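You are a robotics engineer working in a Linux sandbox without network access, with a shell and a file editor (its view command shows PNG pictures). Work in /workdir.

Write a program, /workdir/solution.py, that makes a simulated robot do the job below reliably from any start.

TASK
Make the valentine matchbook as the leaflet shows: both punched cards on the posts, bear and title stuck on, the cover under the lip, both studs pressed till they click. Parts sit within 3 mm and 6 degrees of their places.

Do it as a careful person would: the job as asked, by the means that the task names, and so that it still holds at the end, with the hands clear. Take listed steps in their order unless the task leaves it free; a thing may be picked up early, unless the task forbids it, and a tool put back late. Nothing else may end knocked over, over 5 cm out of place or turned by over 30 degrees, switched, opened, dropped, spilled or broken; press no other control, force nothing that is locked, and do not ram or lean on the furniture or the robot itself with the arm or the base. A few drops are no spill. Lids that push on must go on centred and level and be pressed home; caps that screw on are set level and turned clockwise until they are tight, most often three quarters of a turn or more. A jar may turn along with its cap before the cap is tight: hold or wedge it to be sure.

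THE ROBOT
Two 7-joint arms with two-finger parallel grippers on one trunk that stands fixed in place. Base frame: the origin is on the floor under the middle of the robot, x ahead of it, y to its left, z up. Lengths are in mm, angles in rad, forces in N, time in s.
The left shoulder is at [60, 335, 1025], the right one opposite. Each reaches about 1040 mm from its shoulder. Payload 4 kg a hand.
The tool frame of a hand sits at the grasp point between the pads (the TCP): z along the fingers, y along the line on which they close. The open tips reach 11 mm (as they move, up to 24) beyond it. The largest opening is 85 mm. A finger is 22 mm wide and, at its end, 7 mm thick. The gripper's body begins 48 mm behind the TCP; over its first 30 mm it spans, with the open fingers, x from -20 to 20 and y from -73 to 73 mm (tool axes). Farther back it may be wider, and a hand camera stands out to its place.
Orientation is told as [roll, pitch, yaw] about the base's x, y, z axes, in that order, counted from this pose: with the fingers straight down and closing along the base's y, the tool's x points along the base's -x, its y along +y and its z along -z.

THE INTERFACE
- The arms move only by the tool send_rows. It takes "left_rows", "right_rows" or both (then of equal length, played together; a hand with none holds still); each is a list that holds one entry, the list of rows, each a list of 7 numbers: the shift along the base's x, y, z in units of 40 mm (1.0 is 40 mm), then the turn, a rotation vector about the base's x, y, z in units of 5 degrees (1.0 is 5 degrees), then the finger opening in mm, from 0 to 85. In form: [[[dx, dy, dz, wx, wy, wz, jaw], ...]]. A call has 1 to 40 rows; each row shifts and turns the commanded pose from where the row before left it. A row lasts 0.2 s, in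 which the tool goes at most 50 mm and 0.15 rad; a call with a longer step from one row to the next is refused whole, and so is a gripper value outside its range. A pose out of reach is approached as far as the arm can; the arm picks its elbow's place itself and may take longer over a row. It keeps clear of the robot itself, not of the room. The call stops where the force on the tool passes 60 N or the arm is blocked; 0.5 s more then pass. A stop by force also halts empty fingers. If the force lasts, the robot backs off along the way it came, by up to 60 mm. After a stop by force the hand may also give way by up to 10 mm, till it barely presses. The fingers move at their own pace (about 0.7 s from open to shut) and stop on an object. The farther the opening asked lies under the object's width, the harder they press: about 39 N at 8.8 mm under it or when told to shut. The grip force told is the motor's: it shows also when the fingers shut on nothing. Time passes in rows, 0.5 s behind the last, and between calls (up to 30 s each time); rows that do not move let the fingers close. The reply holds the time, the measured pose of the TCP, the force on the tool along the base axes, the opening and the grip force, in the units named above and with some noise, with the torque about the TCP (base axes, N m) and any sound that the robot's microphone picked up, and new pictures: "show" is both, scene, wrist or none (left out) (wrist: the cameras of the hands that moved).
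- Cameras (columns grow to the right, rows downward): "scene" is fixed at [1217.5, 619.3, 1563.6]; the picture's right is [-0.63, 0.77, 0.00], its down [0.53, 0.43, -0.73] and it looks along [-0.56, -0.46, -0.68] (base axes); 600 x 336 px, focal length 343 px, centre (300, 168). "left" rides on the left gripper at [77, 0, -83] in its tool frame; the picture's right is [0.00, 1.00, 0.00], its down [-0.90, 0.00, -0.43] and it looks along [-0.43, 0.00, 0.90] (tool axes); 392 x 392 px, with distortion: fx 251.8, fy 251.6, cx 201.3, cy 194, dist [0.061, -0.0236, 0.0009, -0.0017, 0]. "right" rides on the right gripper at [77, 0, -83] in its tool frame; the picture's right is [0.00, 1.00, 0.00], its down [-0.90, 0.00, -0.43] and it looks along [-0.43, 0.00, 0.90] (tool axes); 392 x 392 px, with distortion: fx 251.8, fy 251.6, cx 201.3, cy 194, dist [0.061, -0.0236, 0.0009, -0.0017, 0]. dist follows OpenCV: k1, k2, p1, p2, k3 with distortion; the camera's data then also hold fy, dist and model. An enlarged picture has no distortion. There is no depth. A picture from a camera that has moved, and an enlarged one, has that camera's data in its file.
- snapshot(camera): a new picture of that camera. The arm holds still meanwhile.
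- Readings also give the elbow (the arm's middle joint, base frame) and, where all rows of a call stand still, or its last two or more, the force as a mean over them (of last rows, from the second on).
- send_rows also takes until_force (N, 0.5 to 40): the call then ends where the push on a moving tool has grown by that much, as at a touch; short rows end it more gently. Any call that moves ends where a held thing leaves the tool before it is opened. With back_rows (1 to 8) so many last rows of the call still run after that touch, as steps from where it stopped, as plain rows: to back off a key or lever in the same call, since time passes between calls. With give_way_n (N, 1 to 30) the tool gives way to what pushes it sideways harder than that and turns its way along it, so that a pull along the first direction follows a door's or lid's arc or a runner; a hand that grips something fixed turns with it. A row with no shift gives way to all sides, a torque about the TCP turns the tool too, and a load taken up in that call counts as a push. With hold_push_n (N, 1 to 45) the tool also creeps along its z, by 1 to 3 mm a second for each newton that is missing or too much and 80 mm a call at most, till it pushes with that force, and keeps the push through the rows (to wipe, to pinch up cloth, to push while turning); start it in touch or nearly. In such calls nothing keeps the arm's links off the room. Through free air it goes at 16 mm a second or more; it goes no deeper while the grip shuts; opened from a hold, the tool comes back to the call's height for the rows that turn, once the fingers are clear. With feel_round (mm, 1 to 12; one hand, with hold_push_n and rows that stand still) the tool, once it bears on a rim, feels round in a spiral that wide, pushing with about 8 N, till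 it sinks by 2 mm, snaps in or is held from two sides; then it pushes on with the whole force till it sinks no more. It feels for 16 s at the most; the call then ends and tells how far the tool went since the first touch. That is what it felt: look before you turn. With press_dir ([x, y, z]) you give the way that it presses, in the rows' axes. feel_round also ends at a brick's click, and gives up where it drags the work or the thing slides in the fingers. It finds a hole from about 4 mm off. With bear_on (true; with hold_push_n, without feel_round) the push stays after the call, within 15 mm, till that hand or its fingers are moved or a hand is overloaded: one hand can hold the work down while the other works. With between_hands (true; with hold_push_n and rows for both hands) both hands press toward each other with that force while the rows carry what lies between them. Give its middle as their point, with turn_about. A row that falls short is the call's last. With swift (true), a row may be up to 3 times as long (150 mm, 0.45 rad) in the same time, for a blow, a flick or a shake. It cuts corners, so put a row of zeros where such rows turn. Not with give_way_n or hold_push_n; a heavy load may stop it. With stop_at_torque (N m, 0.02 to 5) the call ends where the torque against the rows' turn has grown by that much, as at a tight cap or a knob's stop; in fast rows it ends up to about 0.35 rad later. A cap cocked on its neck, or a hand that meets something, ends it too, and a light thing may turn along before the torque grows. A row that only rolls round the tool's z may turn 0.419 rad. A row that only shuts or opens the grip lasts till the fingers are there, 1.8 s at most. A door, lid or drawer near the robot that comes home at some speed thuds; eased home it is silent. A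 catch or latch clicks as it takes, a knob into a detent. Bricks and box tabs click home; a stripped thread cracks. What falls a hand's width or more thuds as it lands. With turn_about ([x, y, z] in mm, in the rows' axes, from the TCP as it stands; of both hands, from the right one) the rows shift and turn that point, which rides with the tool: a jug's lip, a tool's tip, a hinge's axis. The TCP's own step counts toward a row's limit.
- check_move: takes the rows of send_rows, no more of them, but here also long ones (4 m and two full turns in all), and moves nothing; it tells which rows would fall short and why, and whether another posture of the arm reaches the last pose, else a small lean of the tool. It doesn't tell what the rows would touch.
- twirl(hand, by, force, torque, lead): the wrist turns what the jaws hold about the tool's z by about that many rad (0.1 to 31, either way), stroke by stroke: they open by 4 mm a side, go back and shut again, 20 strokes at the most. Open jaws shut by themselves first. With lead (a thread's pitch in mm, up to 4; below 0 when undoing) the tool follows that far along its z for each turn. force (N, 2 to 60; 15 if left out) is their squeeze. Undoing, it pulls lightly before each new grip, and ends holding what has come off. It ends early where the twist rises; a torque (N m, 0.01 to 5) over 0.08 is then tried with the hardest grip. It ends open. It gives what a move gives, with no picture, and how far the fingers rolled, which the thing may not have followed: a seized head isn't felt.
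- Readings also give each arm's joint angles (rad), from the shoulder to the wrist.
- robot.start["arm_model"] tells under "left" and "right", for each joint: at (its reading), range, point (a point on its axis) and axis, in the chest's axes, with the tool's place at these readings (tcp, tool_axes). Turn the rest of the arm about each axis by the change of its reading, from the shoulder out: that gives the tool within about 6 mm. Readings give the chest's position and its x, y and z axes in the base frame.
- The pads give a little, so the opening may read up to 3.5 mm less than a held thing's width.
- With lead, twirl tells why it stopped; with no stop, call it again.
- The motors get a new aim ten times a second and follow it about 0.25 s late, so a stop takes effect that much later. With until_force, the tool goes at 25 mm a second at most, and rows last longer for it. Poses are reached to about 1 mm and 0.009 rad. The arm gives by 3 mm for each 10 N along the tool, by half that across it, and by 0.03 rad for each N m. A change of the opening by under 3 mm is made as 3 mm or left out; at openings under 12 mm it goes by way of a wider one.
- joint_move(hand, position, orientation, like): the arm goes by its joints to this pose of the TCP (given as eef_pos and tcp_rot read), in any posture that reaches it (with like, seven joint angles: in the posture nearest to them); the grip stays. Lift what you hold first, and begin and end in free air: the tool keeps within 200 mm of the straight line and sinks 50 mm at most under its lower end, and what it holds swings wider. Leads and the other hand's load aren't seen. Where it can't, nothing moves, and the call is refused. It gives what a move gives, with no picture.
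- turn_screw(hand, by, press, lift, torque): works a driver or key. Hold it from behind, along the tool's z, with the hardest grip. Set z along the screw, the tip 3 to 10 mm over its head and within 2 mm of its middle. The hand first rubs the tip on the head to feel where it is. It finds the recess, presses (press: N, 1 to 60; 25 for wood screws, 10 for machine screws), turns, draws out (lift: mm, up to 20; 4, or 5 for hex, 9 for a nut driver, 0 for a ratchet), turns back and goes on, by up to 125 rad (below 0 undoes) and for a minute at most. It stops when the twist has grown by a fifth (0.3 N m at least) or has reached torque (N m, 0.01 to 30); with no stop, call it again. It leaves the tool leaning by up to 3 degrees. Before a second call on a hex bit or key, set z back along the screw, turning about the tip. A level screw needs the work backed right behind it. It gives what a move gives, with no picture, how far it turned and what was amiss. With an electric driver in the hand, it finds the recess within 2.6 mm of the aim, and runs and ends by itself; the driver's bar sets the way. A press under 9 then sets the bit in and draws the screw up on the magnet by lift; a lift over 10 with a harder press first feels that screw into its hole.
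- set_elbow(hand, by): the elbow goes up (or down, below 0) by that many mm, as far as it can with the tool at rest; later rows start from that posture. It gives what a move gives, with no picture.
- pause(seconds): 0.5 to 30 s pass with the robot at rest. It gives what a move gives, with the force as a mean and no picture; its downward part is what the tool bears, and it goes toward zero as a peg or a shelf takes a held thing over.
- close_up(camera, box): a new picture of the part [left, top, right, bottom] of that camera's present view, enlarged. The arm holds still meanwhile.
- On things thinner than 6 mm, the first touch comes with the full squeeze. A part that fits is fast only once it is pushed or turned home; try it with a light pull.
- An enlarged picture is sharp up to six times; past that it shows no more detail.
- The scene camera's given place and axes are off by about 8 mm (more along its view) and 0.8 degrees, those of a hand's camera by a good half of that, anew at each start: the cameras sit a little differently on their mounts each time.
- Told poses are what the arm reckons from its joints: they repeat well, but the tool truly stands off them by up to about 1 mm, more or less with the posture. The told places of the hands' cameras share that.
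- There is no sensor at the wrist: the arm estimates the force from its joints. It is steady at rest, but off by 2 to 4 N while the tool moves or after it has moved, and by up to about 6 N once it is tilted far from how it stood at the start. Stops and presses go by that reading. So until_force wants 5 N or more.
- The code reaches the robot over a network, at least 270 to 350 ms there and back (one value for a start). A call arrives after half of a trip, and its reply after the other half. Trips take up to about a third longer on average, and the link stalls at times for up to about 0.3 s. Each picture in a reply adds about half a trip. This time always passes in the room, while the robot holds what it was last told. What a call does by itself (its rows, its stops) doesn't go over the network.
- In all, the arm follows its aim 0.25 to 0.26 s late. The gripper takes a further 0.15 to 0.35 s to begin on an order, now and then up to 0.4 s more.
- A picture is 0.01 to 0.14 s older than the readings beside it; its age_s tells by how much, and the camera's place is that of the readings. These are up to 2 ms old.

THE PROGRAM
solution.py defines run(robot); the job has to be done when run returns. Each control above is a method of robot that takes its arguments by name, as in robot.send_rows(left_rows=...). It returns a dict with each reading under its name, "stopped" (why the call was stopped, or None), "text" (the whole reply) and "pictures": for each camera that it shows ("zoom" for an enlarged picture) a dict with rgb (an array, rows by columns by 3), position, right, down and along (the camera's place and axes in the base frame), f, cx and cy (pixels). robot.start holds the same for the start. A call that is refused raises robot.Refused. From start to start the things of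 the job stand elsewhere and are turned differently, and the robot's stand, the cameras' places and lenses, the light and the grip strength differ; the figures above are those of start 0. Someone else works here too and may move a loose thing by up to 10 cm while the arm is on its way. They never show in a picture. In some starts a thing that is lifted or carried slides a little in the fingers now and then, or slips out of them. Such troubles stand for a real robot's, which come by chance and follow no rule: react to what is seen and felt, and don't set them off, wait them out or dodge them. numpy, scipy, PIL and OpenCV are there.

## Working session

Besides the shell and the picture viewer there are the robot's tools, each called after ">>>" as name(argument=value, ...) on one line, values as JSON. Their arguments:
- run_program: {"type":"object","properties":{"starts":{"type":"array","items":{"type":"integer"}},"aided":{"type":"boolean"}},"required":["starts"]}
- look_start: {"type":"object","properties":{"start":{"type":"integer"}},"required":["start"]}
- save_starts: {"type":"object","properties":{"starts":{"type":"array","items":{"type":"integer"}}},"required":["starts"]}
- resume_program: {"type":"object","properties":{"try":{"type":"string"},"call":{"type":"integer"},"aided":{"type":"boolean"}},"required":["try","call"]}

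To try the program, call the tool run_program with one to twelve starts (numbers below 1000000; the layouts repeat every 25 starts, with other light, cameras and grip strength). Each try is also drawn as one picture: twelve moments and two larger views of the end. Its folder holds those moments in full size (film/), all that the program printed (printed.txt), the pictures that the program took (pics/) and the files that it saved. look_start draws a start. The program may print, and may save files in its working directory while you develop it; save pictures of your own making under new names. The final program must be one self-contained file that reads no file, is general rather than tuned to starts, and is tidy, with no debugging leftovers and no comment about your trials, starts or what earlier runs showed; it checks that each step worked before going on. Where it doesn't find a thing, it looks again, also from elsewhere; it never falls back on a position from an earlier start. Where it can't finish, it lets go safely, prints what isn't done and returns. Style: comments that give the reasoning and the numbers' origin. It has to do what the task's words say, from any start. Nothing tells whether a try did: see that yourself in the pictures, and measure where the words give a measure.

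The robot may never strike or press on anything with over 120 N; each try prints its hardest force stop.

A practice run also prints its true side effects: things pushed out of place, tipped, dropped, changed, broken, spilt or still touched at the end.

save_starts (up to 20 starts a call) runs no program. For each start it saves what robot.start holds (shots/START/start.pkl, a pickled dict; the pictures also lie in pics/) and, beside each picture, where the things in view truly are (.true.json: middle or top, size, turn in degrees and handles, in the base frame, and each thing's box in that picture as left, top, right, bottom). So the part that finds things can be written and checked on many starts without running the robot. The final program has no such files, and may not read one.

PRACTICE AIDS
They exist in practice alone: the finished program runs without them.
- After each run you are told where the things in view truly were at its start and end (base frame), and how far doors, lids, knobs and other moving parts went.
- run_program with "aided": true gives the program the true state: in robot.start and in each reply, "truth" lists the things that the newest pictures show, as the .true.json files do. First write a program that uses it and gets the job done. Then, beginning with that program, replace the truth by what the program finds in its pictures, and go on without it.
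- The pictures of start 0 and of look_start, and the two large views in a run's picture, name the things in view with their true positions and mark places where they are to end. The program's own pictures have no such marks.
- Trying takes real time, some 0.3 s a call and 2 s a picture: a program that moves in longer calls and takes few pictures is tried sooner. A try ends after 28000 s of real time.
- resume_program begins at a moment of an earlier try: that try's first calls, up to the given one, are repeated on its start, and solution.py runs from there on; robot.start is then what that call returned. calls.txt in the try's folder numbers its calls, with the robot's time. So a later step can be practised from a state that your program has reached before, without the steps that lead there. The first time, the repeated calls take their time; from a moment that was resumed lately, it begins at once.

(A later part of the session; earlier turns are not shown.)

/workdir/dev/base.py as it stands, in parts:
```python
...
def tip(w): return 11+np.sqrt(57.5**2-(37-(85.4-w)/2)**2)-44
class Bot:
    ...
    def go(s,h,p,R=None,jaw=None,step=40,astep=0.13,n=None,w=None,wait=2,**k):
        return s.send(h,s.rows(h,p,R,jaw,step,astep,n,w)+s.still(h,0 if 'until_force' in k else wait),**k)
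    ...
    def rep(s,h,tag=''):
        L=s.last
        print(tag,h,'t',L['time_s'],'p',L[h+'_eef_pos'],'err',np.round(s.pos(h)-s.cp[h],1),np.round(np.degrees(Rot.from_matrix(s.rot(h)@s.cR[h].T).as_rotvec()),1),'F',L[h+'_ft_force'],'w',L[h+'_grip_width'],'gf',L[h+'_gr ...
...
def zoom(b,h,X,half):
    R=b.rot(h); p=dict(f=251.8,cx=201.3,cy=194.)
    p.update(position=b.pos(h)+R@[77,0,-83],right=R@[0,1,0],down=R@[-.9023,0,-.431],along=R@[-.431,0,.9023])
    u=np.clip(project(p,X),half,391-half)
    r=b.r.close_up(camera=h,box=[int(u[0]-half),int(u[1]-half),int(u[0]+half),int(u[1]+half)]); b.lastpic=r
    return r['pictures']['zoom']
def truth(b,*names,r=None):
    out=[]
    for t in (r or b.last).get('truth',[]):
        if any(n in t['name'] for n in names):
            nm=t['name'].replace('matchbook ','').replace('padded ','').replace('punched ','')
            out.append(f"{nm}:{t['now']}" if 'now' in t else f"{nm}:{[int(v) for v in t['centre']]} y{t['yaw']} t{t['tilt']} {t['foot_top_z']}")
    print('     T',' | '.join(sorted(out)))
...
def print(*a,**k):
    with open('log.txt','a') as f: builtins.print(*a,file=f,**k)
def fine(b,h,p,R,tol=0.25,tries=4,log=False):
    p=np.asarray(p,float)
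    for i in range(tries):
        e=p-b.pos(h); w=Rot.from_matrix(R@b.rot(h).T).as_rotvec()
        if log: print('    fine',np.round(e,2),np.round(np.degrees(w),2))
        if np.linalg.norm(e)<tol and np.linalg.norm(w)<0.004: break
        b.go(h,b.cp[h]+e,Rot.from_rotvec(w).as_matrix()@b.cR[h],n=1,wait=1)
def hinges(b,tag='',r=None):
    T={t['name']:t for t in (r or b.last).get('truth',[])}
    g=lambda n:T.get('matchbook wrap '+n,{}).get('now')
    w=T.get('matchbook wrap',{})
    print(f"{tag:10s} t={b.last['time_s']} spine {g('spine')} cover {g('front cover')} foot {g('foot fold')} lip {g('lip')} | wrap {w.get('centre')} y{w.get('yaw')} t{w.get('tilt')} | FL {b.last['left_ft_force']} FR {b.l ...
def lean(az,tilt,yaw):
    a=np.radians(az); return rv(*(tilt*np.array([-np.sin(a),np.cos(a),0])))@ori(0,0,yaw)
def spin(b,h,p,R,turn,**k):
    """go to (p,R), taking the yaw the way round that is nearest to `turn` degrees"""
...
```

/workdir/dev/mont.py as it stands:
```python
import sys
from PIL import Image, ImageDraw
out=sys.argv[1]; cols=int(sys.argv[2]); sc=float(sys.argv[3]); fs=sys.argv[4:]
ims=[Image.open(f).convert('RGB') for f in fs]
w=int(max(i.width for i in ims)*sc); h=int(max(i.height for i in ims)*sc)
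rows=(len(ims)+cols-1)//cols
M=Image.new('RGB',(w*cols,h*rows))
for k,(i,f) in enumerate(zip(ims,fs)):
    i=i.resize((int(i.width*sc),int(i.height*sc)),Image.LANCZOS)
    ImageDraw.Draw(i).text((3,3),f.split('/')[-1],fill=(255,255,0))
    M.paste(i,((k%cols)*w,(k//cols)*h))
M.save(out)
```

```bash
cd /workdir; ls; ls dev; ls runs | tail -30; cat dev/base.py; echo ------; cat dev/e1.py; cat dev/last.sh
```

```text
dev
pics
runs
shots
solution.py
start0
base.py
e1.py
last.sh
leaf34.png
mont.py
stitch.py
util.py
002_start0
003_start0
004_start0
005_start0
006_start0
007_start0
008_start0
009_start0
010_start0
011_start0
012_start0
013_start0
014_start0
015_start0
016_start0
017_start0
018_start0
019_start0
020_start0
import numpy as np, cv2
from scipy.spatial.transform import Rotation as Rot
R0=np.diag([-1.,1,-1])
def rpy2R(r): return Rot.from_euler('xyz',r).as_matrix()@R0
def ori(roll=0,pitch=0,yaw=0): return rpy2R(np.radians([roll,pitch,yaw]))
def rv(*a): return Rot.from_rotvec(np.radians(a)).as_matrix()
def tip(w): return 11+np.sqrt(57.5**2-(37-(85.4-w)/2)**2)-44
class Bot:
    def __init__(s,robot):
        s.r=robot; s.last=robot.start
        s.jaw={h:min(85.,robot.start[h+'_grip_width']) for h in('left','right')}
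        s.cp={h:s.pos(h) for h in s.jaw}; s.cR={h:s.rot(h) for h in s.jaw}
    def pos(s,h): return np.array(s.last[h+'_eef_pos'],float)
    def rot(s,h): return rpy2R(s.last[h+'_tcp_rot'])
    def rows(s,h,p,R=None,jaw=None,step=40,astep=0.13,n=None,w=None):
        R=s.cR[h] if R is None else R
        if jaw is not None: s.jaw[h]=jaw
        d=np.asarray(p,float)-s.cp[h]
        if w is None: w=Rot.from_matrix(R@s.cR[h].T).as_rotvec()
        else: R=Rot.from_rotvec(w).as_matrix()@s.cR[h]
        n=n or max(1,int(np.ceil(max(np.linalg.norm(d)/step,np.linalg.norm(w)/astep))))
        s.cp[h]=np.asarray(p,float); s.cR[h]=R
        return [[*(d/n/40),*(np.degrees(w)/n/5),s.jaw[h]] for _ in range(n)]
    def still(s,h,n): return [[0,0,0,0,0,0,s.jaw[h]]]*n
    def send(s,h,rows,**k):
        for i in range(0,len(rows),40):
            s.last=s.r.send_rows(**{h+'_rows':[[[float(v) for v in r] for r in rows[i:i+40]]]},**k)
            if s.last['stopped']:
                print('STOP',s.last['stopped']); s.cp[h]=s.pos(h); s.cR[h]=s.rot(h); break
        return s.last
    def go(s,h,p,R=None,jaw=None,step=40,astep=0.13,n=None,w=None,wait=2,**k):
        return s.send(h,s.rows(h,p,R,jaw,step,astep,n,w)+s.still(h,0 if 'until_force' in k else wait),**k)
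    def cam_at(s,h,target,R,dist,**k):
        along=R@np.array([-0.431,0,0.9023]); c=np.asarray(target,float)-dist*along
        return s.go(h,c-R@np.array([77,0,-83.]),R,**k)
    def rep(s,h,tag=''):
        L=s.last
        print(tag,h,'t',L['time_s'],'p',L[h+'_eef_pos'],'err',np.round(s.pos(h)-s.cp[h],1),np.round(np.degrees(Rot.from_matrix(s.rot(h)@s.cR[h].T).as_rotvec()),1),'F',L[h+'_ft_force'],'w',L[h+'_grip_width'],'gf',L[h+'_grasp_force'],[l for l in L['text'].split('\n') if 'sound' in l or 'hear' in l or 'click' in l or 'short' in l])
def project(p,X):
    d=np.asarray(X,float)-p['position']; z=d@p['along']; x=d@p['right']/z; y=d@p['down']/z
    if 'dist' in p and p['dist'] is not None:
        k1,k2,p1,p2,k3=p['dist']; r2=x*x+y*y; g=1+k1*r2+k2*r2*r2+k3*r2**3
        x,y=x*g+2*p1*x*y+p2*(r2+2*x*x), y*g+p1*(r2+2*y*y)+2*p2*x*y
    return np.stack([p['cx']+p['f']*x,p['cy']+p.get('fy',p['f'])*y],-1)
def zoom(b,h,X,half):
    R=b.rot(h); p=dict(f=251.8,cx=201.3,cy=194.)
    p.update(position=b.pos(h)+R@[77,0,-83],right=R@[0,1,0],down=R@[-.9023,0,-.431],along=R@[-.431,0,.9023])
    u=np.clip(project(p,X),half,391-half)
    r=b.r.close_up(camera=h,box=[int(u[0]-half),int(u[1]-half),int(u[0]+half),int(u[1]+half)]); b.lastpic=r
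    return r['pictures']['zoom']
def truth(b,*names,r=None):
    out=[]
    for t in (r or b.last).get('truth',[]):
        if any(n in t['name'] for n in names):
            nm=t['name'].replace('matchbook ','').replace('padded ','').replace('punched ','')
            out.append(f"{nm}:{t['now']}" if 'now' in t else f"{nm}:{[int(v) for v in t['centre']]} y{t['yaw']} t{t['tilt']} {t['foot_top_z']}")
    print('     T',' | '.join(sorted(out)))
def peek(b,*names):
    r=b.r.snapshot(camera='scene'); truth(b,*names,r=r)
import builtins
def print(*a,**k):
    with open('log.txt','a') as f: builtins.print(*a,file=f,**k)
def fine(b,h,p,R,tol=0.25,tries=4,log=False):
    p=np.asarray(p,float)
    for i in range(tries):
        e=p-b.pos(h); w=Rot.from_matrix(R@b.rot(h).T).as_rotvec()
        if log: print('    fine',np.round(e,2),np.round(np.degrees(w),2))
        if np.linalg.norm(e)<tol and np.linalg.norm(w)<0.004: break
        b.go(h,b.cp[h]+e,Rot.from_rotvec(w).as_matrix()@b.cR[h],n=1,wait=1)
def hinges(b,tag='',r=None):
    T={t['name']:t for t in (r or b.last).get('truth',[])}
    g=lambda n:T.get('matchbook wrap '+n,{}).get('now')
    w=T.get('matchbook wrap',{})
    print(f"{tag:10s} t={b.last['time_s']} spine {g('spine')} cover {g('front cover')} foot {g('foot fold')} lip {g('lip')} | wrap {w.get('centre')} y{w.get('yaw')} t{w.get('tilt')} | FL {b.last['left_ft_force']} FR {b.last['right_ft_force']}")
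def lean(az,tilt,yaw):
    a=np.radians(az); return rv(*(tilt*np.array([-np.sin(a),np.cos(a),0])))@ori(0,0,yaw)
def spin(b,h,p,R,turn,**k):
    """go to (p,R), taking the yaw the way round that is nearest to `turn` degrees"""
    w=Rot.from_matrix(R@b.cR[h].T).as_rotvec()
    n=max(2,int(np.ceil(abs(turn)/60))); R0_=b.cR[h]; p0=b.cp[h]
    D=Rot.from_matrix(R@(R0_@rv(0,0,-turn)).T).as_rotvec(); rows=[]
    for i in range(1,n+1):
        f=i/n; rows+=b.rows(h,p0+(np.asarray(p)-p0)*f,Rot.from_rotvec(D*f).as_matrix()@R0_@rv(0,0,-turn*f),**k)
    return b.send(h,rows+b.still(h,1))
------
def run(robot):
    b=Bot(robot); b.jaw['right']=0; b.jaw['left']=0
    W=np.array([641,-29.3,0]); h='left'; X=-20
    def pose(y,z,roll,w,out=0):
        R=rv(-roll,0,0)@ori(0,-30,0)@rv(0,0,180); return W+[X,y,z]-R@[-11,-w/2-out,tip(w)],R,w
    def lip(t1,t2,d,roll,w,off=0.5,out=0):
        a=np.radians(t1); c=np.radians(t1+t2)
        return pose(52+8*np.cos(a)+d*np.cos(c)+off*np.sin(c),768.5+8*np.sin(a)+d*np.sin(c)-off*np.cos(c),roll,w,out)
    def path(L,step=3,astep=0.1):
        rows=[]
        for k in L: rows+=b.rows(h,*lip(*k),step=step,astep=astep)
        b.send(h,rows+b.still(h,2),show='both'); hinges(b,str(L[-1][:2])); b.rep(h,'      ')
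    b.go(h,*pose(95,810,40,30)); b.go(h,*pose(88,764.5,40,30),step=12); fine(b,h,*pose(88,764.5,40,30)[:2]); b.go(h,*pose(78.5,764,40,30),step=3,show='both'); b.rep(h); hinges(b,'under')
    path([(3,3,18,40,30,3.5),(10,8,17,40,30,2.5),(22,12,15,40,30,1.5),(38,12,13,40,30)]+[(c-8,8,13,40,30) for c in (65,80,95,110,120)])
    path([(95,7,13,30,30),(85,5,12,20,30),(77,3,11,10,30)])
    path([(77,3,11,10,w) for w in (20,10,0,0,0)],step=3)
    path([(t,80-t,11,10,0) for t in (60,40,20,0)],step=2)
    path([(0,c,11,90-c,0) for c in (90,100)])
    path([(t,100-t,11,-10,0) for t in (20,35,50)],step=2)
    path([(50,50,11,-10,w) for w in (10,20,30)],step=3)
    path([(56,56,12,5,30),(62,62,13,25,30),(70,70,13,40,30)])
    path([(70,70,13,40,w) for w in (20,10,0,0,0)],step=3)
    path([(78,78,10,40,0,0.5,7)])
    path([(85,85,9,40,0,0.5,7)],step=1)
    b.go(h,b.cp[h]-[0,0,5],step=1,show='both',wait=3); hinges(b,'down'); b.rep(h)
    zoom(b,h,W+[18,43,777],33)
    zoom(b,'right',W+[5,43,777],60)
#!/bin/bash
# montage of the newest run's pictures
D=$(ls -d /workdir/runs/* | sort | tail -1); echo $D; cat $D/log.txt 2>/dev/null | cut -c1-260
F=($(ls $D/pics/*.png | grep -v '/000_' | grep -v scene))
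python3 /workdir/dev/mont.py /tmp/a.png ${1:-5} ${2:-0.8} ${F[@]:${3:-0}:${4:-20}}
```

>>> resume_program(try="018_start0", call=94, aided=true)

```text
start 0: the program ran to its end; ended at 244 s after 21 calls; force stops 0; side effects: mb book lip is still touched; mb book cover is still touched; picture: runs/021_start0/film.png
truly, at the start (base frame, mm): blue punched card middle [675.0, 155.0, 771.0], turned 178.0 degrees; pink punched card middle [675.0, -275.0, 771.0], turned -178.0 degrees; padded bear sticker middle [580.0, 139.0, 771.0], turned -180.0 degrees; padded title sticker middle [580.0, -295.0, 771.0], turned -180.0 degrees; red press stud middle [496.0, -331.0, 757.0], turned -90.0 degrees; red press stud middle [743.0, -141.0, 758.0], turned -2.0 degrees; matchbook wrap lip middle [640.0, 41.0, 768.0], turned to 0.0 degrees (shut 90.0, open 0.0); matchbook wrap front cover middle [640.0, -133.0, 768.0], turned to -0.0 degrees (shut 90.0, open 0.0); matchbook wrap foot fold middle [640.0, 26.0, 768.0], turned to 0.0 degrees (shut 90.0, open 0.0); matchbook wrap spine middle [640.0, -85.0, 768.0], turned to -0.0 degrees (shut 90.0, open 0.0); matchbook wrap middle [640.0, -30.0, 768.0], turned -180.0 degrees; grey project board middle [635.0, -60.0, 760.0], turned -90.0 degrees
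truly, at the end (base frame, mm): padded title sticker middle [580.0, -295.0, 771.0], turned 180.0 degrees; red press stud middle [496.0, -331.0, 757.0], turned -90.0 degrees; red press stud middle [743.0, -141.0, 758.0], turned -2.0 degrees; matchbook wrap front cover middle [641.0, -37.0, 774.0], turned to 93.3 degrees (shut 90.0, open 0.0); matchbook wrap middle [641.0, -29.0, 768.0], turned -180.0 degrees; matchbook wrap lip middle [641.0, 14.0, 776.0], turned to 104.3 degrees (shut 90.0, open 0.0); matchbook wrap foot fold middle [641.0, 24.0, 772.0], turned to 76.6 degrees (shut 90.0, open 0.0); grey project board middle [635.0, -60.0, 760.0], turned -90.0 degrees; matchbook wrap spine middle [641.0, -81.0, 772.0], turned to 87.8 degrees (shut 90.0, open 0.0); floral card scrap middle [836.0, -203.0, 756.0], turned -92.0 degrees; decorated library card middle [918.0, -128.0, 765.0], turned -68.0 degrees; black craft mat middle [949.0, -100.0, 753.0], turned -90.0 degrees; envelope cutout middle [913.0, 135.0, 757.0], turned -90.0 degrees; scoring board middle [970.0, -87.0, 762.0], turned -89.0 degrees; black jar lid middle [963.0, 58.0, 769.0], turned -89.0 degrees; blank library card middle [955.0, 165.0, 756.0], turned -71.0 degrees
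truly, parts that move: matchbook wrap lip turns from 90 (shut) to 0 (open) degrees: 0 at the start, 0 to 104.3 on the way, 104.3 at the end; matchbook wrap front cover turns from 90 (shut) to 0 (open) degrees: -0 at the start, -0 to 97.5 on the way, 93.3 at the end; matchbook wrap foot fold turns from 90 (shut) to 0 (open) degrees: 0 at the start, -0.5 to 107.6 on the way, 76.6 at the end; matchbook wrap spine turns from 90 (shut) to 0 (open) degrees: -0 at the start, -0.1 to 118.1 on the way, 87.8 at the end; heart matchbook cover turns from 0 (shut) to 165 (open) degrees: -0 at the start, -0 to -0 on the way, -0 at the end
```

```bash
cd /workdir; dev/last.sh 4 1 0 24
```

```text
/workdir/runs/021_start0
 left t 206.0 p [618.8, 54.2, 794.3] err [ 0.1 -0.3  0.7] [-0.1  0.1  0.1] F [-0.2, -0.1, 0.5] w 29.9 gf 0.0 []
under      t=206.0 spine 87.0 cover 94.1 foot 1.5 lip 0.7 | wrap [641.0, -29.0, 768.0] y-180.0 t0 | FL [-0.2, -0.1, 0.5] FR [-0.4, -0.6, 13.2]
(112, 8)   t=211.8 spine 87.1 cover 94.1 foot 107.6 lip 11.6 | wrap [641.0, -29.0, 768.0] y-180.0 t0 | FL [-2.6, 0.8, 2.1] FR [-0.2, -0.5, 13.2]
       left t 211.8 p [619.0, 18.7, 817.4] err [ 0.3 -0.2  0.4] [-0.1  0.1  0.1] F [-2.6, 0.8, 2.1] w 29.9 gf 0.3 []
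(77, 3)    t=214.5 spine 87.1 cover 94.0 foot 79.3 lip 2.5 | wrap [641.0, -29.0, 768.0] y-180.0 t0 | FL [1.4, 0.5, 0.6] FR [-0.2, -0.4, 13.2]
       left t 214.5 p [618.9, 16.0, 816.1] err [ 0.2 -0.7  0.8] [-0.3 -0.  -0.2] F [1.4, 0.5, 0.6] w 29.9 gf 0.8 []
(77, 3)    t=217.7 spine 87.2 cover 93.9 foot 79.4 lip 0.9 | wrap [641.0, -29.0, 768.0] y-180.0 t0 | FL [0.7, -0.3, 3.8] FR [0.0, -0.4, 13.1]
       left t 217.7 p [619.2, 30.8, 814.3] err [ 0.8 -0.7  1.2] [-0.2 -0.3 -0.1] F [0.7, -0.3, 3.8] w 0.8 gf 31.8 []
(0, 80)    t=220.8 spine 87.3 cover 93.8 foot -0.2 lip 80.5 | wrap [641.0, -29.0, 768.0] y-180.0 t0 | FL [0.6, 1.3, 3.3] FR [0.1, -0.3, 13.1]
       left t 220.8 p [619.1, 37.5, 806.3] err [ 0.7 -0.2  1. ] [ 0.1 -0.2  0.1] F [0.6, 1.3, 3.3] w 0.8 gf 30.8 []
(0, 100)   t=223.5 spine 87.4 cover 93.7 foot -0.5 lip 100.8 | wrap [641.0, -29.0, 768.0] y-180.0 t0 | FL [0.2, 0.1, 3.6] FR [0.1, -0.2, 13.1]
       left t 223.5 p [619.2, 24.1, 806.3] err [ 0.8 -0.6  0.8] [0.2 0.2 0.2] F [0.2, 0.1, 3.6] w 0.8 gf 31.1 []
(50, 50)   t=226.2 spine 87.5 cover 93.7 foot 39.8 lip 61.1 | wrap [641.0, -29.0, 768.0] y-180.0 t0 | FL [-0.8, 2.1, 1.8] FR [0.0, -0.2, 13.1]
       left t 226.2 p [619.4, 22.0, 811.6] err [ 1.   0.2 -0. ] [0.3 0.1 0.2] F [-0.8, 2.1, 1.8] w 0.8 gf 30.9 []
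(50, 50)   t=229.0 spine 87.5 cover 93.6 foot 42.1 lip 64.8 | wrap [641.0, -29.0, 768.0] y-180.0 t0 | FL [-1.2, 0.2, 2.6] FR [0.1, -0.2, 13.1]
       left t 229.0 p [619.1, 6.6, 808.5] err [ 0.4 -0.5 -0.1] [-0.1  0.2  0.2] F [-1.2, 0.2, 2.6] w 29.9 gf 0.1 []
(70, 70)   t=232.5 spine 87.6 cover 93.5 foot 60.3 lip 80.9 | wrap [641.0, -29.0, 768.0] y-180.0 t0 | FL [-1.1, 0.2, 0.2] FR [0.2, -0.2, 13.1]
       left t 232.5 p [619.4, 20.4, 815.4] err [ 0.7 -0.7  1. ] [0.  0.1 0. ] F [-1.1, 0.2, 0.2] w 29.9 gf 0.1 []
(70, 70)   t=235.6 spine 87.7 cover 93.5 foot 63.5 lip 79.8 | wrap [641.0, -29.0, 768.0] y-180.0 t0 | FL [0.1, 0.1, 0.5] FR [0.3, 0.0, 13.1]
       left t 235.6 p [619.0, 31.8, 805.1] err [ 0.6 -1.   0.1] [0.2 0.2 0.2] F [0.1, 0.1, 0.5] w 0.0 gf 31.2 []
(78, 78)   t=237.5 spine 87.7 cover 93.4 foot 80.5 lip 73.9 | wrap [641.0, -29.0, 768.0] y-180.0 t0 | FL [0.1, 0.3, 0.1] FR [0.5, 0.0, 13.0]
       left t 237.5 p [619.0, 25.9, 805.5] err [ 0.6 -1.2 -0.1] [0.2 0.2 0.2] F [0.1, 0.3, 0.1] w 0.0 gf 31.6 []
(85, 85)   t=239.7 spine 87.7 cover 93.4 foot 77.6 lip 88.0 | wrap [641.0, -29.0, 768.0] y-180.0 t0 | FL [1.4, -0.1, 1.2] FR [0.5, 0.1, 13.0]
       left t 239.7 p [619.3, 25.4, 803.0] err [ 0.9 -0.9 -0.3] [0.1 0.2 0.1] F [1.4, -0.1, 1.2] w 0.0 gf 31.0 []
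down       t=242.4 spine 87.8 cover 93.4 foot 76.6 lip 104.3 | wrap [641.0, -29.0, 768.0] y-180.0 t0 | FL [0.0, 1.3, 3.7] FR [0.6, 0.1, 13.0]
 left t 242.4 p [618.8, 25.2, 799.5] err [ 0.4 -1.1  1.2] [0.1 0.  0.2] F [0.0, 1.3, 3.7] w 0.0 gf 31.6 []
```

View /tmp/a.png

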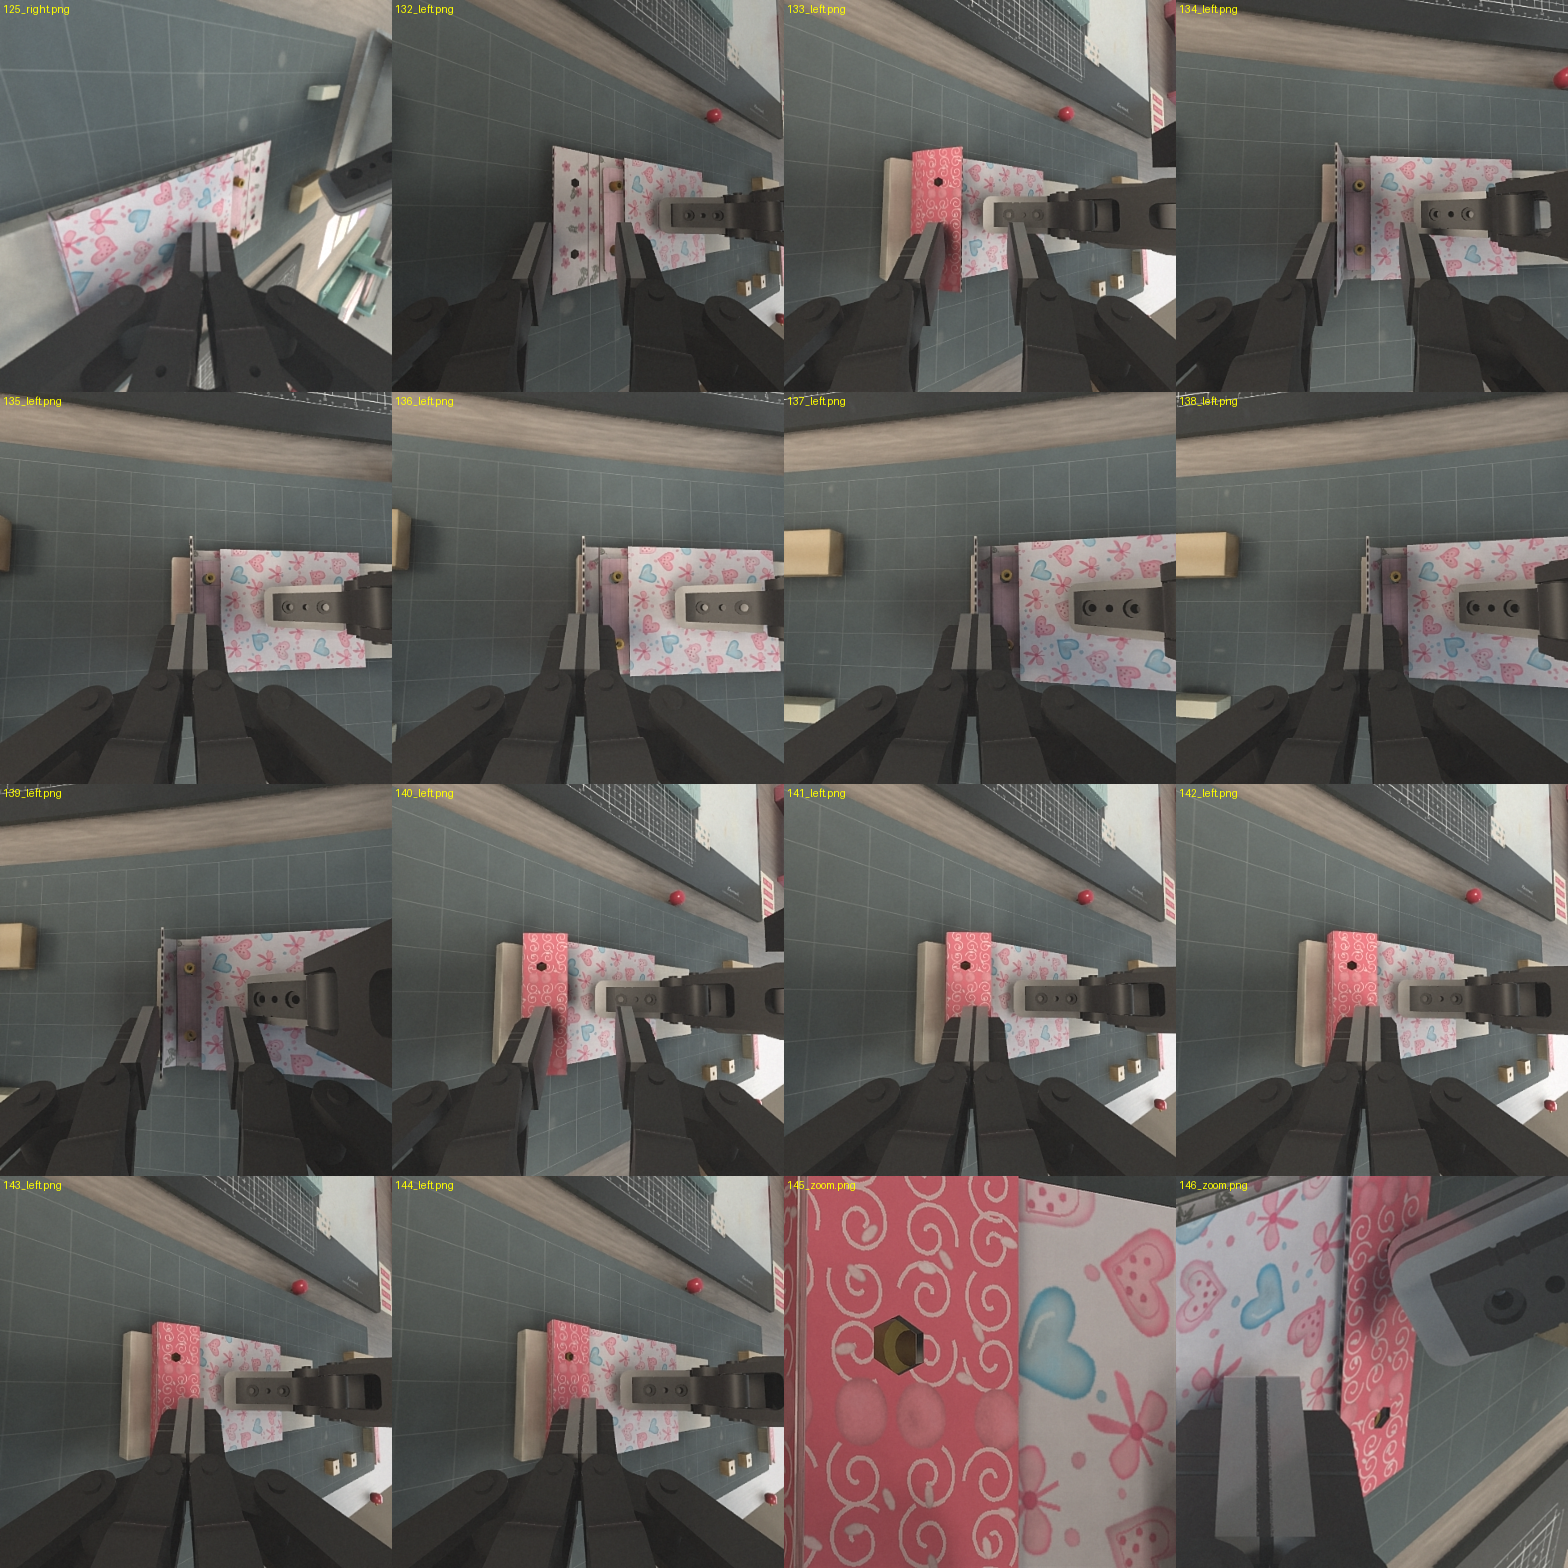

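```bash
cd /workdir; tail -8 runs/021_start0/calls.txt | cut -c1-200; sed -n '/^def run/,$p' runs/020_start0/solution.py; cat runs/020_start0/log.txt | cut -c1-250; sed -n '/^def run/,$p' runs/018_start0/solution.py
```

```text
108 229.0 s send_rows
109 232.5 s send_rows
110 235.6 s send_rows
111 237.5 s send_rows
112 239.7 s send_rows
113 242.4 s send_rows
114 243.0 s close_up
115 243.5 s close_up
def run(robot):
    b=Bot(robot); b.jaw['right']=0; b.jaw['left']=0
    W=np.array([641,-29.4,0])
    b.go('right',b.cp['right']-[0,0,6],step=2); hinges(b,'hold')
    h='left'
    b.go(h,b.cp[h]-[0,0,3],step=1)
    for i in range(6):
        b.go(h,b.cp[h]+[0,1,0],step=0.5); zoom(b,h,W+[18,43,777],33); hinges(b,'drag%d'%i,r=b.lastpic); b.rep(h)
    g='right'
    b.go(g,b.cp[g]+[0,-10,25],step=6); zoom(b,h,W+[18,43,777],33); hinges(b,'let go',r=b.lastpic)
    R=lean(-90,25,-270)
    b.go(g,[680,-130,900]); spin(b,g,[700,-140,880],R,-270,jaw=30); b.rep(g)
    def at(p,w=14): return np.asarray(p,float)-R@[9,0,tip(w)]
    b.go(g,at([743,-141,780]),R,step=20); b.go(g,at([743,-141,758.5]),R,step=8); fine(b,g,at([743,-141,758.5]),R); zoom(b,g,[743,-141,761],40); truth(b,'stud',r=b.lastpic); b.rep(g)
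    b.go(g,b.cp[g],jaw=0,n=5); b.rep(g); zoom(b,g,[743,-141,761],40); truth(b,'stud',r=b.lastpic)
    b.go(g,at([743,-141,810]),R,step=10); b.go(g,at(W+[18,43,800]),R,step=25)
    P=at(W+[18,43,788.5]); b.go(g,P,R,step=6); fine(b,g,P,R); zoom(b,h,W+[18,43,780],33); zoom(b,g,W+[18,43,780],33); truth(b,'stud',r=b.lastpic); b.rep(g); b.rep(h)
hold       t=225.2 spine 83.6 cover 97.5 foot 119.7 lip 45.8 | wrap [641.0, -29.0, 768.0] y-180.0 t0 | FL [-3.2, 0.2, 4.2] FR [-0.6, -1.1, 13.1]
drag0      t=228.7 spine 83.7 cover 97.4 foot 119.0 lip 48.0 | wrap [641.0, -29.0, 768.0] y-180.0 t0 | FL [-4.4, 1.4, 8.8] FR [-0.3, -0.9, 13.0]
 left t 228.7 p [614.8, 26.4, 796.3] err [ 0.3 -1.   2.2] [-0.2 -0.2  0. ] F [-4.4, 1.4, 8.8] w 0.0 gf 28.9 []
drag1      t=230.8 spine 83.8 cover 97.3 foot 118.9 lip 48.4 | wrap [641.0, -29.0, 768.0] y-180.0 t0 | FL [-3.1, -0.8, 8.2] FR [-0.3, -0.9, 13.1]
 left t 230.8 p [615.8, 27.2, 796.4] err [ 1.3 -1.2  2.3] [-0.2 -0.2  0. ] F [-3.1, -0.8, 8.2] w 0.0 gf 29.0 []
drag2      t=232.8 spine 83.9 cover 97.2 foot 118.7 lip 48.8 | wrap [641.0, -29.0, 768.0] y-180.0 t0 | FL [-1.6, -2.1, 7.8] FR [-0.3, -0.8, 13.0]
 left t 232.8 p [615.8, 27.2, 796.4] err [ 1.3 -2.2  2.3] [-0.2 -0.3  0.1] F [-1.6, -2.1, 7.8] w 0.0 gf 29.1 []
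drag3      t=234.9 spine 84.0 cover 97.1 foot 117.8 lip 51.5 | wrap [641.0, -29.0, 768.0] y-180.0 t0 | FL [-1.3, -3.6, 7.3] FR [-0.6, -1.0, 13.4]
 left t 234.9 p [615.7, 27.6, 796.2] err [ 1.2 -2.8  2.1] [-0.3 -0.3  0. ] F [-1.3, -3.6, 7.3] w 0.0 gf 28.5 []
drag4      t=237.0 spine 84.1 cover 97.1 foot 117.4 lip 52.6 | wrap [641.0, -29.0, 768.0] y-180.0 t0 | FL [-2.1, -4.0, 7.5] FR [-0.4, -0.8, 13.3]
 left t 237.0 p [615.5, 27.9, 796.2] err [ 1.  -3.5  2.1] [-0.2 -0.2 -0.1] F [-2.1, -4.0, 7.5] w 0.0 gf 29.0 []
drag5      t=239.1 spine 84.1 cover 97.0 foot 117.3 lip 52.8 | wrap [641.0, -29.0, 768.0] y-180.0 t0 | FL [-0.5, -3.6, 7.4] FR [-0.4, -0.7, 13.2]
 left t 239.1 p [615.0, 29.8, 795.6] err [ 0.5 -2.6  1.5] [-0.3 -0.3  0.1] F [-0.5, -3.6, 7.4] w 0.0 gf 28.3 []
let go     t=241.8 spine 77.2 cover 101.7 foot 116.5 lip 55.1 | wrap [641.0, -28.0, 768.0] y-180.0 t0 | FL [-1.8, -1.2, 7.9] FR [0.2, 1.7, 2.2]
 right t 254.1 p [700.6, -137.8, 879.7] err [ 0.6  2.2 -0.3] [0.1 0.  0.1] F [0.1, -0.4, 1.9] w 29.9 gf 0.0 []
     T red press stud:[743, -141, 758] y-2.0 t0 [750.0, 766.0]
 right t 263.0 p [742.9, -143.5, 784.7] err [0.1 2.6 0. ] [ 0.1 -0.2 -0.1] F [2.1, -0.4, 2.9] w 29.9 gf 0.0 []
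 right t 266.3 p [742.9, -143.5, 784.7] err [0.1 2.6 0. ] [ 0.1 -0.2 -0.1] F [2.4, -0.2, 3.7] w 13.5 gf 39.1 []
     T red press stud:[743, -141, 758] y-2.0 t1 [750.0, 766.0]
     T red press stud:[660, 14, 788] y-1.0 t1 [780.0, 796.0]
 right t 278.5 p [659.5, 11.4, 814.3] err [ 0.   2.1 -0.1] [ 0.1 -0.4 -0.2] F [-1.5, -1.7, -0.3] w 13.5 gf 38.8 []
 left t 278.5 p [615.0, 31.2, 795.2] err [ 0.5 -1.2  1.1] [-0.1 -0.1  0.1] F [-2.1, -0.2, 7.4] w 0.0 gf 28.5 []
def run(robot):
    b=Bot(robot); h='left'; b.jaw['right']=0
    W=np.array([641,-29.7,0])
    RL=lean(135,50,135)
    def atl(y,z): return W+[0,y,z]-RL@[-11,0,tip(0)]
    b.go(h,[600,100,880]); spin(b,h,atl(46,830),RL,-135,jaw=0)
    b.go(h,atl(46,775),RL,step=15)
    b.go(h,atl(46,765),RL,step=1,until_force=6)
    b.go(h,b.cp[h]-[0,0,4],RL,step=1,wait=3); b.rep(h,'press')
    h='right'
    def pose(y,z,roll,pitch,w):
        R=rv(roll,0,0)@ori(0,-pitch,0); return W+[0,y,z]-R@[0,-w/2,tip(w)],R,w
    b.go(h,*pose(-155,830,45,0,30)); b.go(h,*pose(-151,765,45,0,30),step=15); b.go(h,*pose(-144,764.5,45,0,30),step=3); b.rep(h)
    def cov(t1,t2,d,roll,pitch,w,off=0.5):
        a=np.radians(t1); c=np.radians(t1+t2)
        return pose(-52-7*np.cos(a)-d*np.cos(c)-off*np.sin(c),768.5+7*np.sin(a)+d*np.sin(c)-off*np.cos(c),roll,pitch,w)
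    def path(L,step=8):
        rows=[]
        for k in L: rows+=b.rows(h,*cov(*k),step=step)
        b.send(h,rows+b.still(h,2),show='both'); hinges(b,str(L[-1][:2]))
    path([(3,3,84.5,45,0,30,4),(8,7,83,45,0,30,3),(17,13,78,45,0,30,2),(32,13,75,45,0,30)]+[(c-10,10,75,45,0,30) for c in (60,75,90,105,118,128)])
    path([(105,7,75,40,5,30),(95,7,75,30,10,30),(85,5,75,15,20,30),(77,3,75,10,30,30)])
    path([(77,3,75,10,30,w) for w in (20,10,0,0,0)],step=3)
    path([(t,80-t,75,10,30,0) for t in (60,40,20,0)],step=2)
    path([(0,c,75,90-c,30,0) for c in (90,98)])
    path([(t,98-t,75,-8,30,0) for t in (20,35,52)],step=2)
    path([(52,46,75,-8,30,w) for w in (10,20,30)],step=3)
    path([(56,56,72,5,20,30),(62,62,68,25,10,30),(70,70,65,45,0,30)])
    path([(72,72,65,45,0,w) for w in (20,10,0)],step=3)
    path([(78,78,65,45,0,0,3)])
    b.go('left',b.cp['left']+[-20,25,40],step=8,show='both'); hinges(b,'left off')
    path([(85,85,65,45,0,0,4)])
    b.go(h,b.cp[h]-[0,0,25],step=1,until_force=6,show='both'); hinges(b,'down'); b.rep(h)
    b.go(h,b.cp[h]-[0,0,6],step=1,show='both'); hinges(b,'down3'); b.rep(h)
    h='left'; R=lean(135,50,225); X=-24
    def inner(y,z,w=30): return W+[X,y,z]-R@[-11,-w/2,tip(w)],R,w
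    def outer(y,z,w=0): return W+[X,y,z]-R@[-11,-w/2-7,tip(w)],R,w
    spin(b,h,inner(95,820)[0],R,90,jaw=30); b.rep(h)
    b.go(h,*inner(88,765.5),step=12); b.go(h,*inner(79,765),step=3,show='both'); b.rep(h); hinges(b,'under')
    def lp(L,step=4):
        rows=[]
        for k in L: rows+=b.rows(h,*k,step=step)
        b.send(h,rows+b.still(h,2),show='both'); hinges(b,'lip')
    def arc(a,r=22): a=np.radians(a); return 52+r*np.cos(a),768.5+r*np.sin(a)
    lp([inner(*arc(a,r)) for a,r in ((5,26),(20,24.5),(35,23),(45,22))])
    lp([inner(*arc(a)) for a in (60,75,90)])
    lp([inner(*arc(a)) for a in (105,120,128)])
    lp([inner(*arc(128),w) for w in (20,10,0,0,0)])
    lp([outer(37.5,781)],step=1)
    b.go(h,outer(37.5,773)[0],step=0.7,until_force=6,show='both'); hinges(b,'down'); b.rep(h)
    b.go(h,b.cp[h]-[0,0,3],step=1,show='both'); hinges(b,'down3'); b.rep(h)
    zoom(b,h,W+[5,43,777],60)
    zoom(b,'right',W+[5,43,777],60)
```

```bash
cd /workdir; cat > dev/e1.py <<'EOF'
def run(robot):
    b=Bot(robot); b.jaw['right']=0; b.jaw['left']=0
    W=np.array([641,-29.3,0])
    h='left'; g='right'
    b.go(h,b.cp[h]-[0,0,2.5],step=1)
    b.go(g,b.cp[g]+[0,-10,25],step=6); zoom(b,h,W+[18,43,777],33); hinges(b,'let go',r=b.lastpic)
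    R=lean(-90,25,-270)
    b.go(g,[680,-130,900]); spin(b,g,[700,-140,880],R,-270,jaw=30); b.rep(g)
    def at(p,w=14): return np.asarray(p,float)-R@[9,0,tip(w)]
    b.go(g,at([743,-141,780]),R,step=20); b.go(g,at([743,-141,758.5]),R,step=8); fine(b,g,at([743,-141,758.5]),R); b.rep(g)
    b.go(g,b.cp[g],jaw=0,n=5); b.rep(g)
    b.go(g,at([743,-141,810]),R,step=10); b.go(g,at(W+[18,43,800]),R,step=25)
    P=at(W+[18,43,788.5]); b.go(g,P,R,step=6); fine(b,g,P,R); zoom(b,h,W+[18,43,780],33); zoom(b,g,W+[18,43,780],33); truth(b,'stud',r=b.lastpic); b.rep(g); b.rep(h)
    for i in range(12):
        b.go(g,b.cp[g]-[0,0,1.5],step=0.5,wait=2); b.rep(g,'dn%d'%i)
        zoom(b,g,W+[18,43,780],33); truth(b,'stud',r=b.lastpic); hinges(b,'',r=b.lastpic)
        if b.last['right_ft_force'][2]>35: break
    print(b.last['text'])
EOF
cat dev/base.py dev/e1.py > solution.py
```

```text
(no output)
```

>>> resume_program(try="021_start0", call=113, aided=true)

```text
start 0: the program ran to its end; ended at 311 s after 46 calls; force stops 0; side effects: mb book is still touched; mb book lip is still touched; mb stud1 is still touched; picture: runs/022_start0/film.png
truly, at the start (base frame, mm): blue punched card middle [675.0, 155.0, 771.0], turned 178.0 degrees; pink punched card middle [675.0, -275.0, 771.0], turned -178.0 degrees; padded bear sticker middle [580.0, 139.0, 771.0], turned -180.0 degrees; padded title sticker middle [580.0, -295.0, 771.0], turned -180.0 degrees; red press stud middle [496.0, -331.0, 757.0], turned -90.0 degrees; red press stud middle [743.0, -141.0, 758.0], turned -2.0 degrees; matchbook wrap lip middle [640.0, 41.0, 768.0], turned to 0.0 degrees (shut 90.0, open 0.0); matchbook wrap front cover middle [640.0, -133.0, 768.0], turned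 to -0.0 degrees (shut 90.0, open 0.0); matchbook wrap foot fold middle [640.0, 26.0, 768.0], turned to 0.0 degrees (shut 90.0, open 0.0); matchbook wrap spine middle [640.0, -85.0, 768.0], turned to -0.0 degrees (shut 90.0, open 0.0); matchbook wrap middle [640.0, -30.0, 768.0], turned -180.0 degrees; grey project board middle [635.0, -60.0, 760.0], turned -90.0 degrees
truly, at the end (base frame, mm): padded title sticker middle [580.0, -295.0, 771.0], turned 180.0 degrees; red press stud middle [496.0, -331.0, 757.0], turned -90.0 degrees; red press stud middle [660.0, 17.0, 780.0], turned -2.0 degrees; matchbook wrap lip middle [641.0, 14.0, 776.0], turned to 104.6 degrees (shut 90.0, open 0.0); matchbook wrap foot fold middle [641.0, 24.0, 772.0], turned to 76.2 degrees (shut 90.0, open 0.0); matchbook wrap middle [642.0, -29.0, 768.0], turned -179.0 degrees; matchbook wrap front cover middle [642.0, -38.0, 775.0], turned to 96.4 degrees (shut 90.0, open 0.0); grey project board middle [636.0, -60.0, 760.0], turned -90.0 degrees; floral card scrap middle [836.0, -203.0, 756.0], turned -92.0 degrees; envelope cutout middle [913.0, 135.0, 757.0], turned -90.0 degrees; decorated library card middle [918.0, -128.0, 765.0], turned -68.0 degrees; black jar lid middle [963.0, 58.0, 769.0], turned -89.0 degrees; black craft mat middle [949.0, -100.0, 753.0], turned -90.0 degrees; scoring board middle [970.0, -87.0, 762.0], turned -89.0 degrees; blank library card middle [955.0, 165.0, 756.0], turned -71.0 degrees; heart matchbook middle [1009.0, -38.0, 772.0], turned -89.0 degrees
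truly, parts that move: matchbook wrap lip turns from 90 (shut) to 0 (open) degrees: 0 at the start, 0 to 104.6 on the way, 104.6 at the end; matchbook wrap front cover turns from 90 (shut) to 0 (open) degrees: -0 at the start, -0 to 96.7 on the way, 96.4 at the end; matchbook wrap foot fold turns from 90 (shut) to 0 (open) degrees: 0 at the start, -0.5 to 107.6 on the way, 76.2 at the end; matchbook wrap spine turns from 90 (shut) to 0 (open) degrees: -0 at the start, -0 to 87.8 on the way, 83.7 at the end; heart matchbook cover turns from 0 (shut) to 165 (open) degrees: -0 at the start, -0 to -0 on the way, -0 at the end
```

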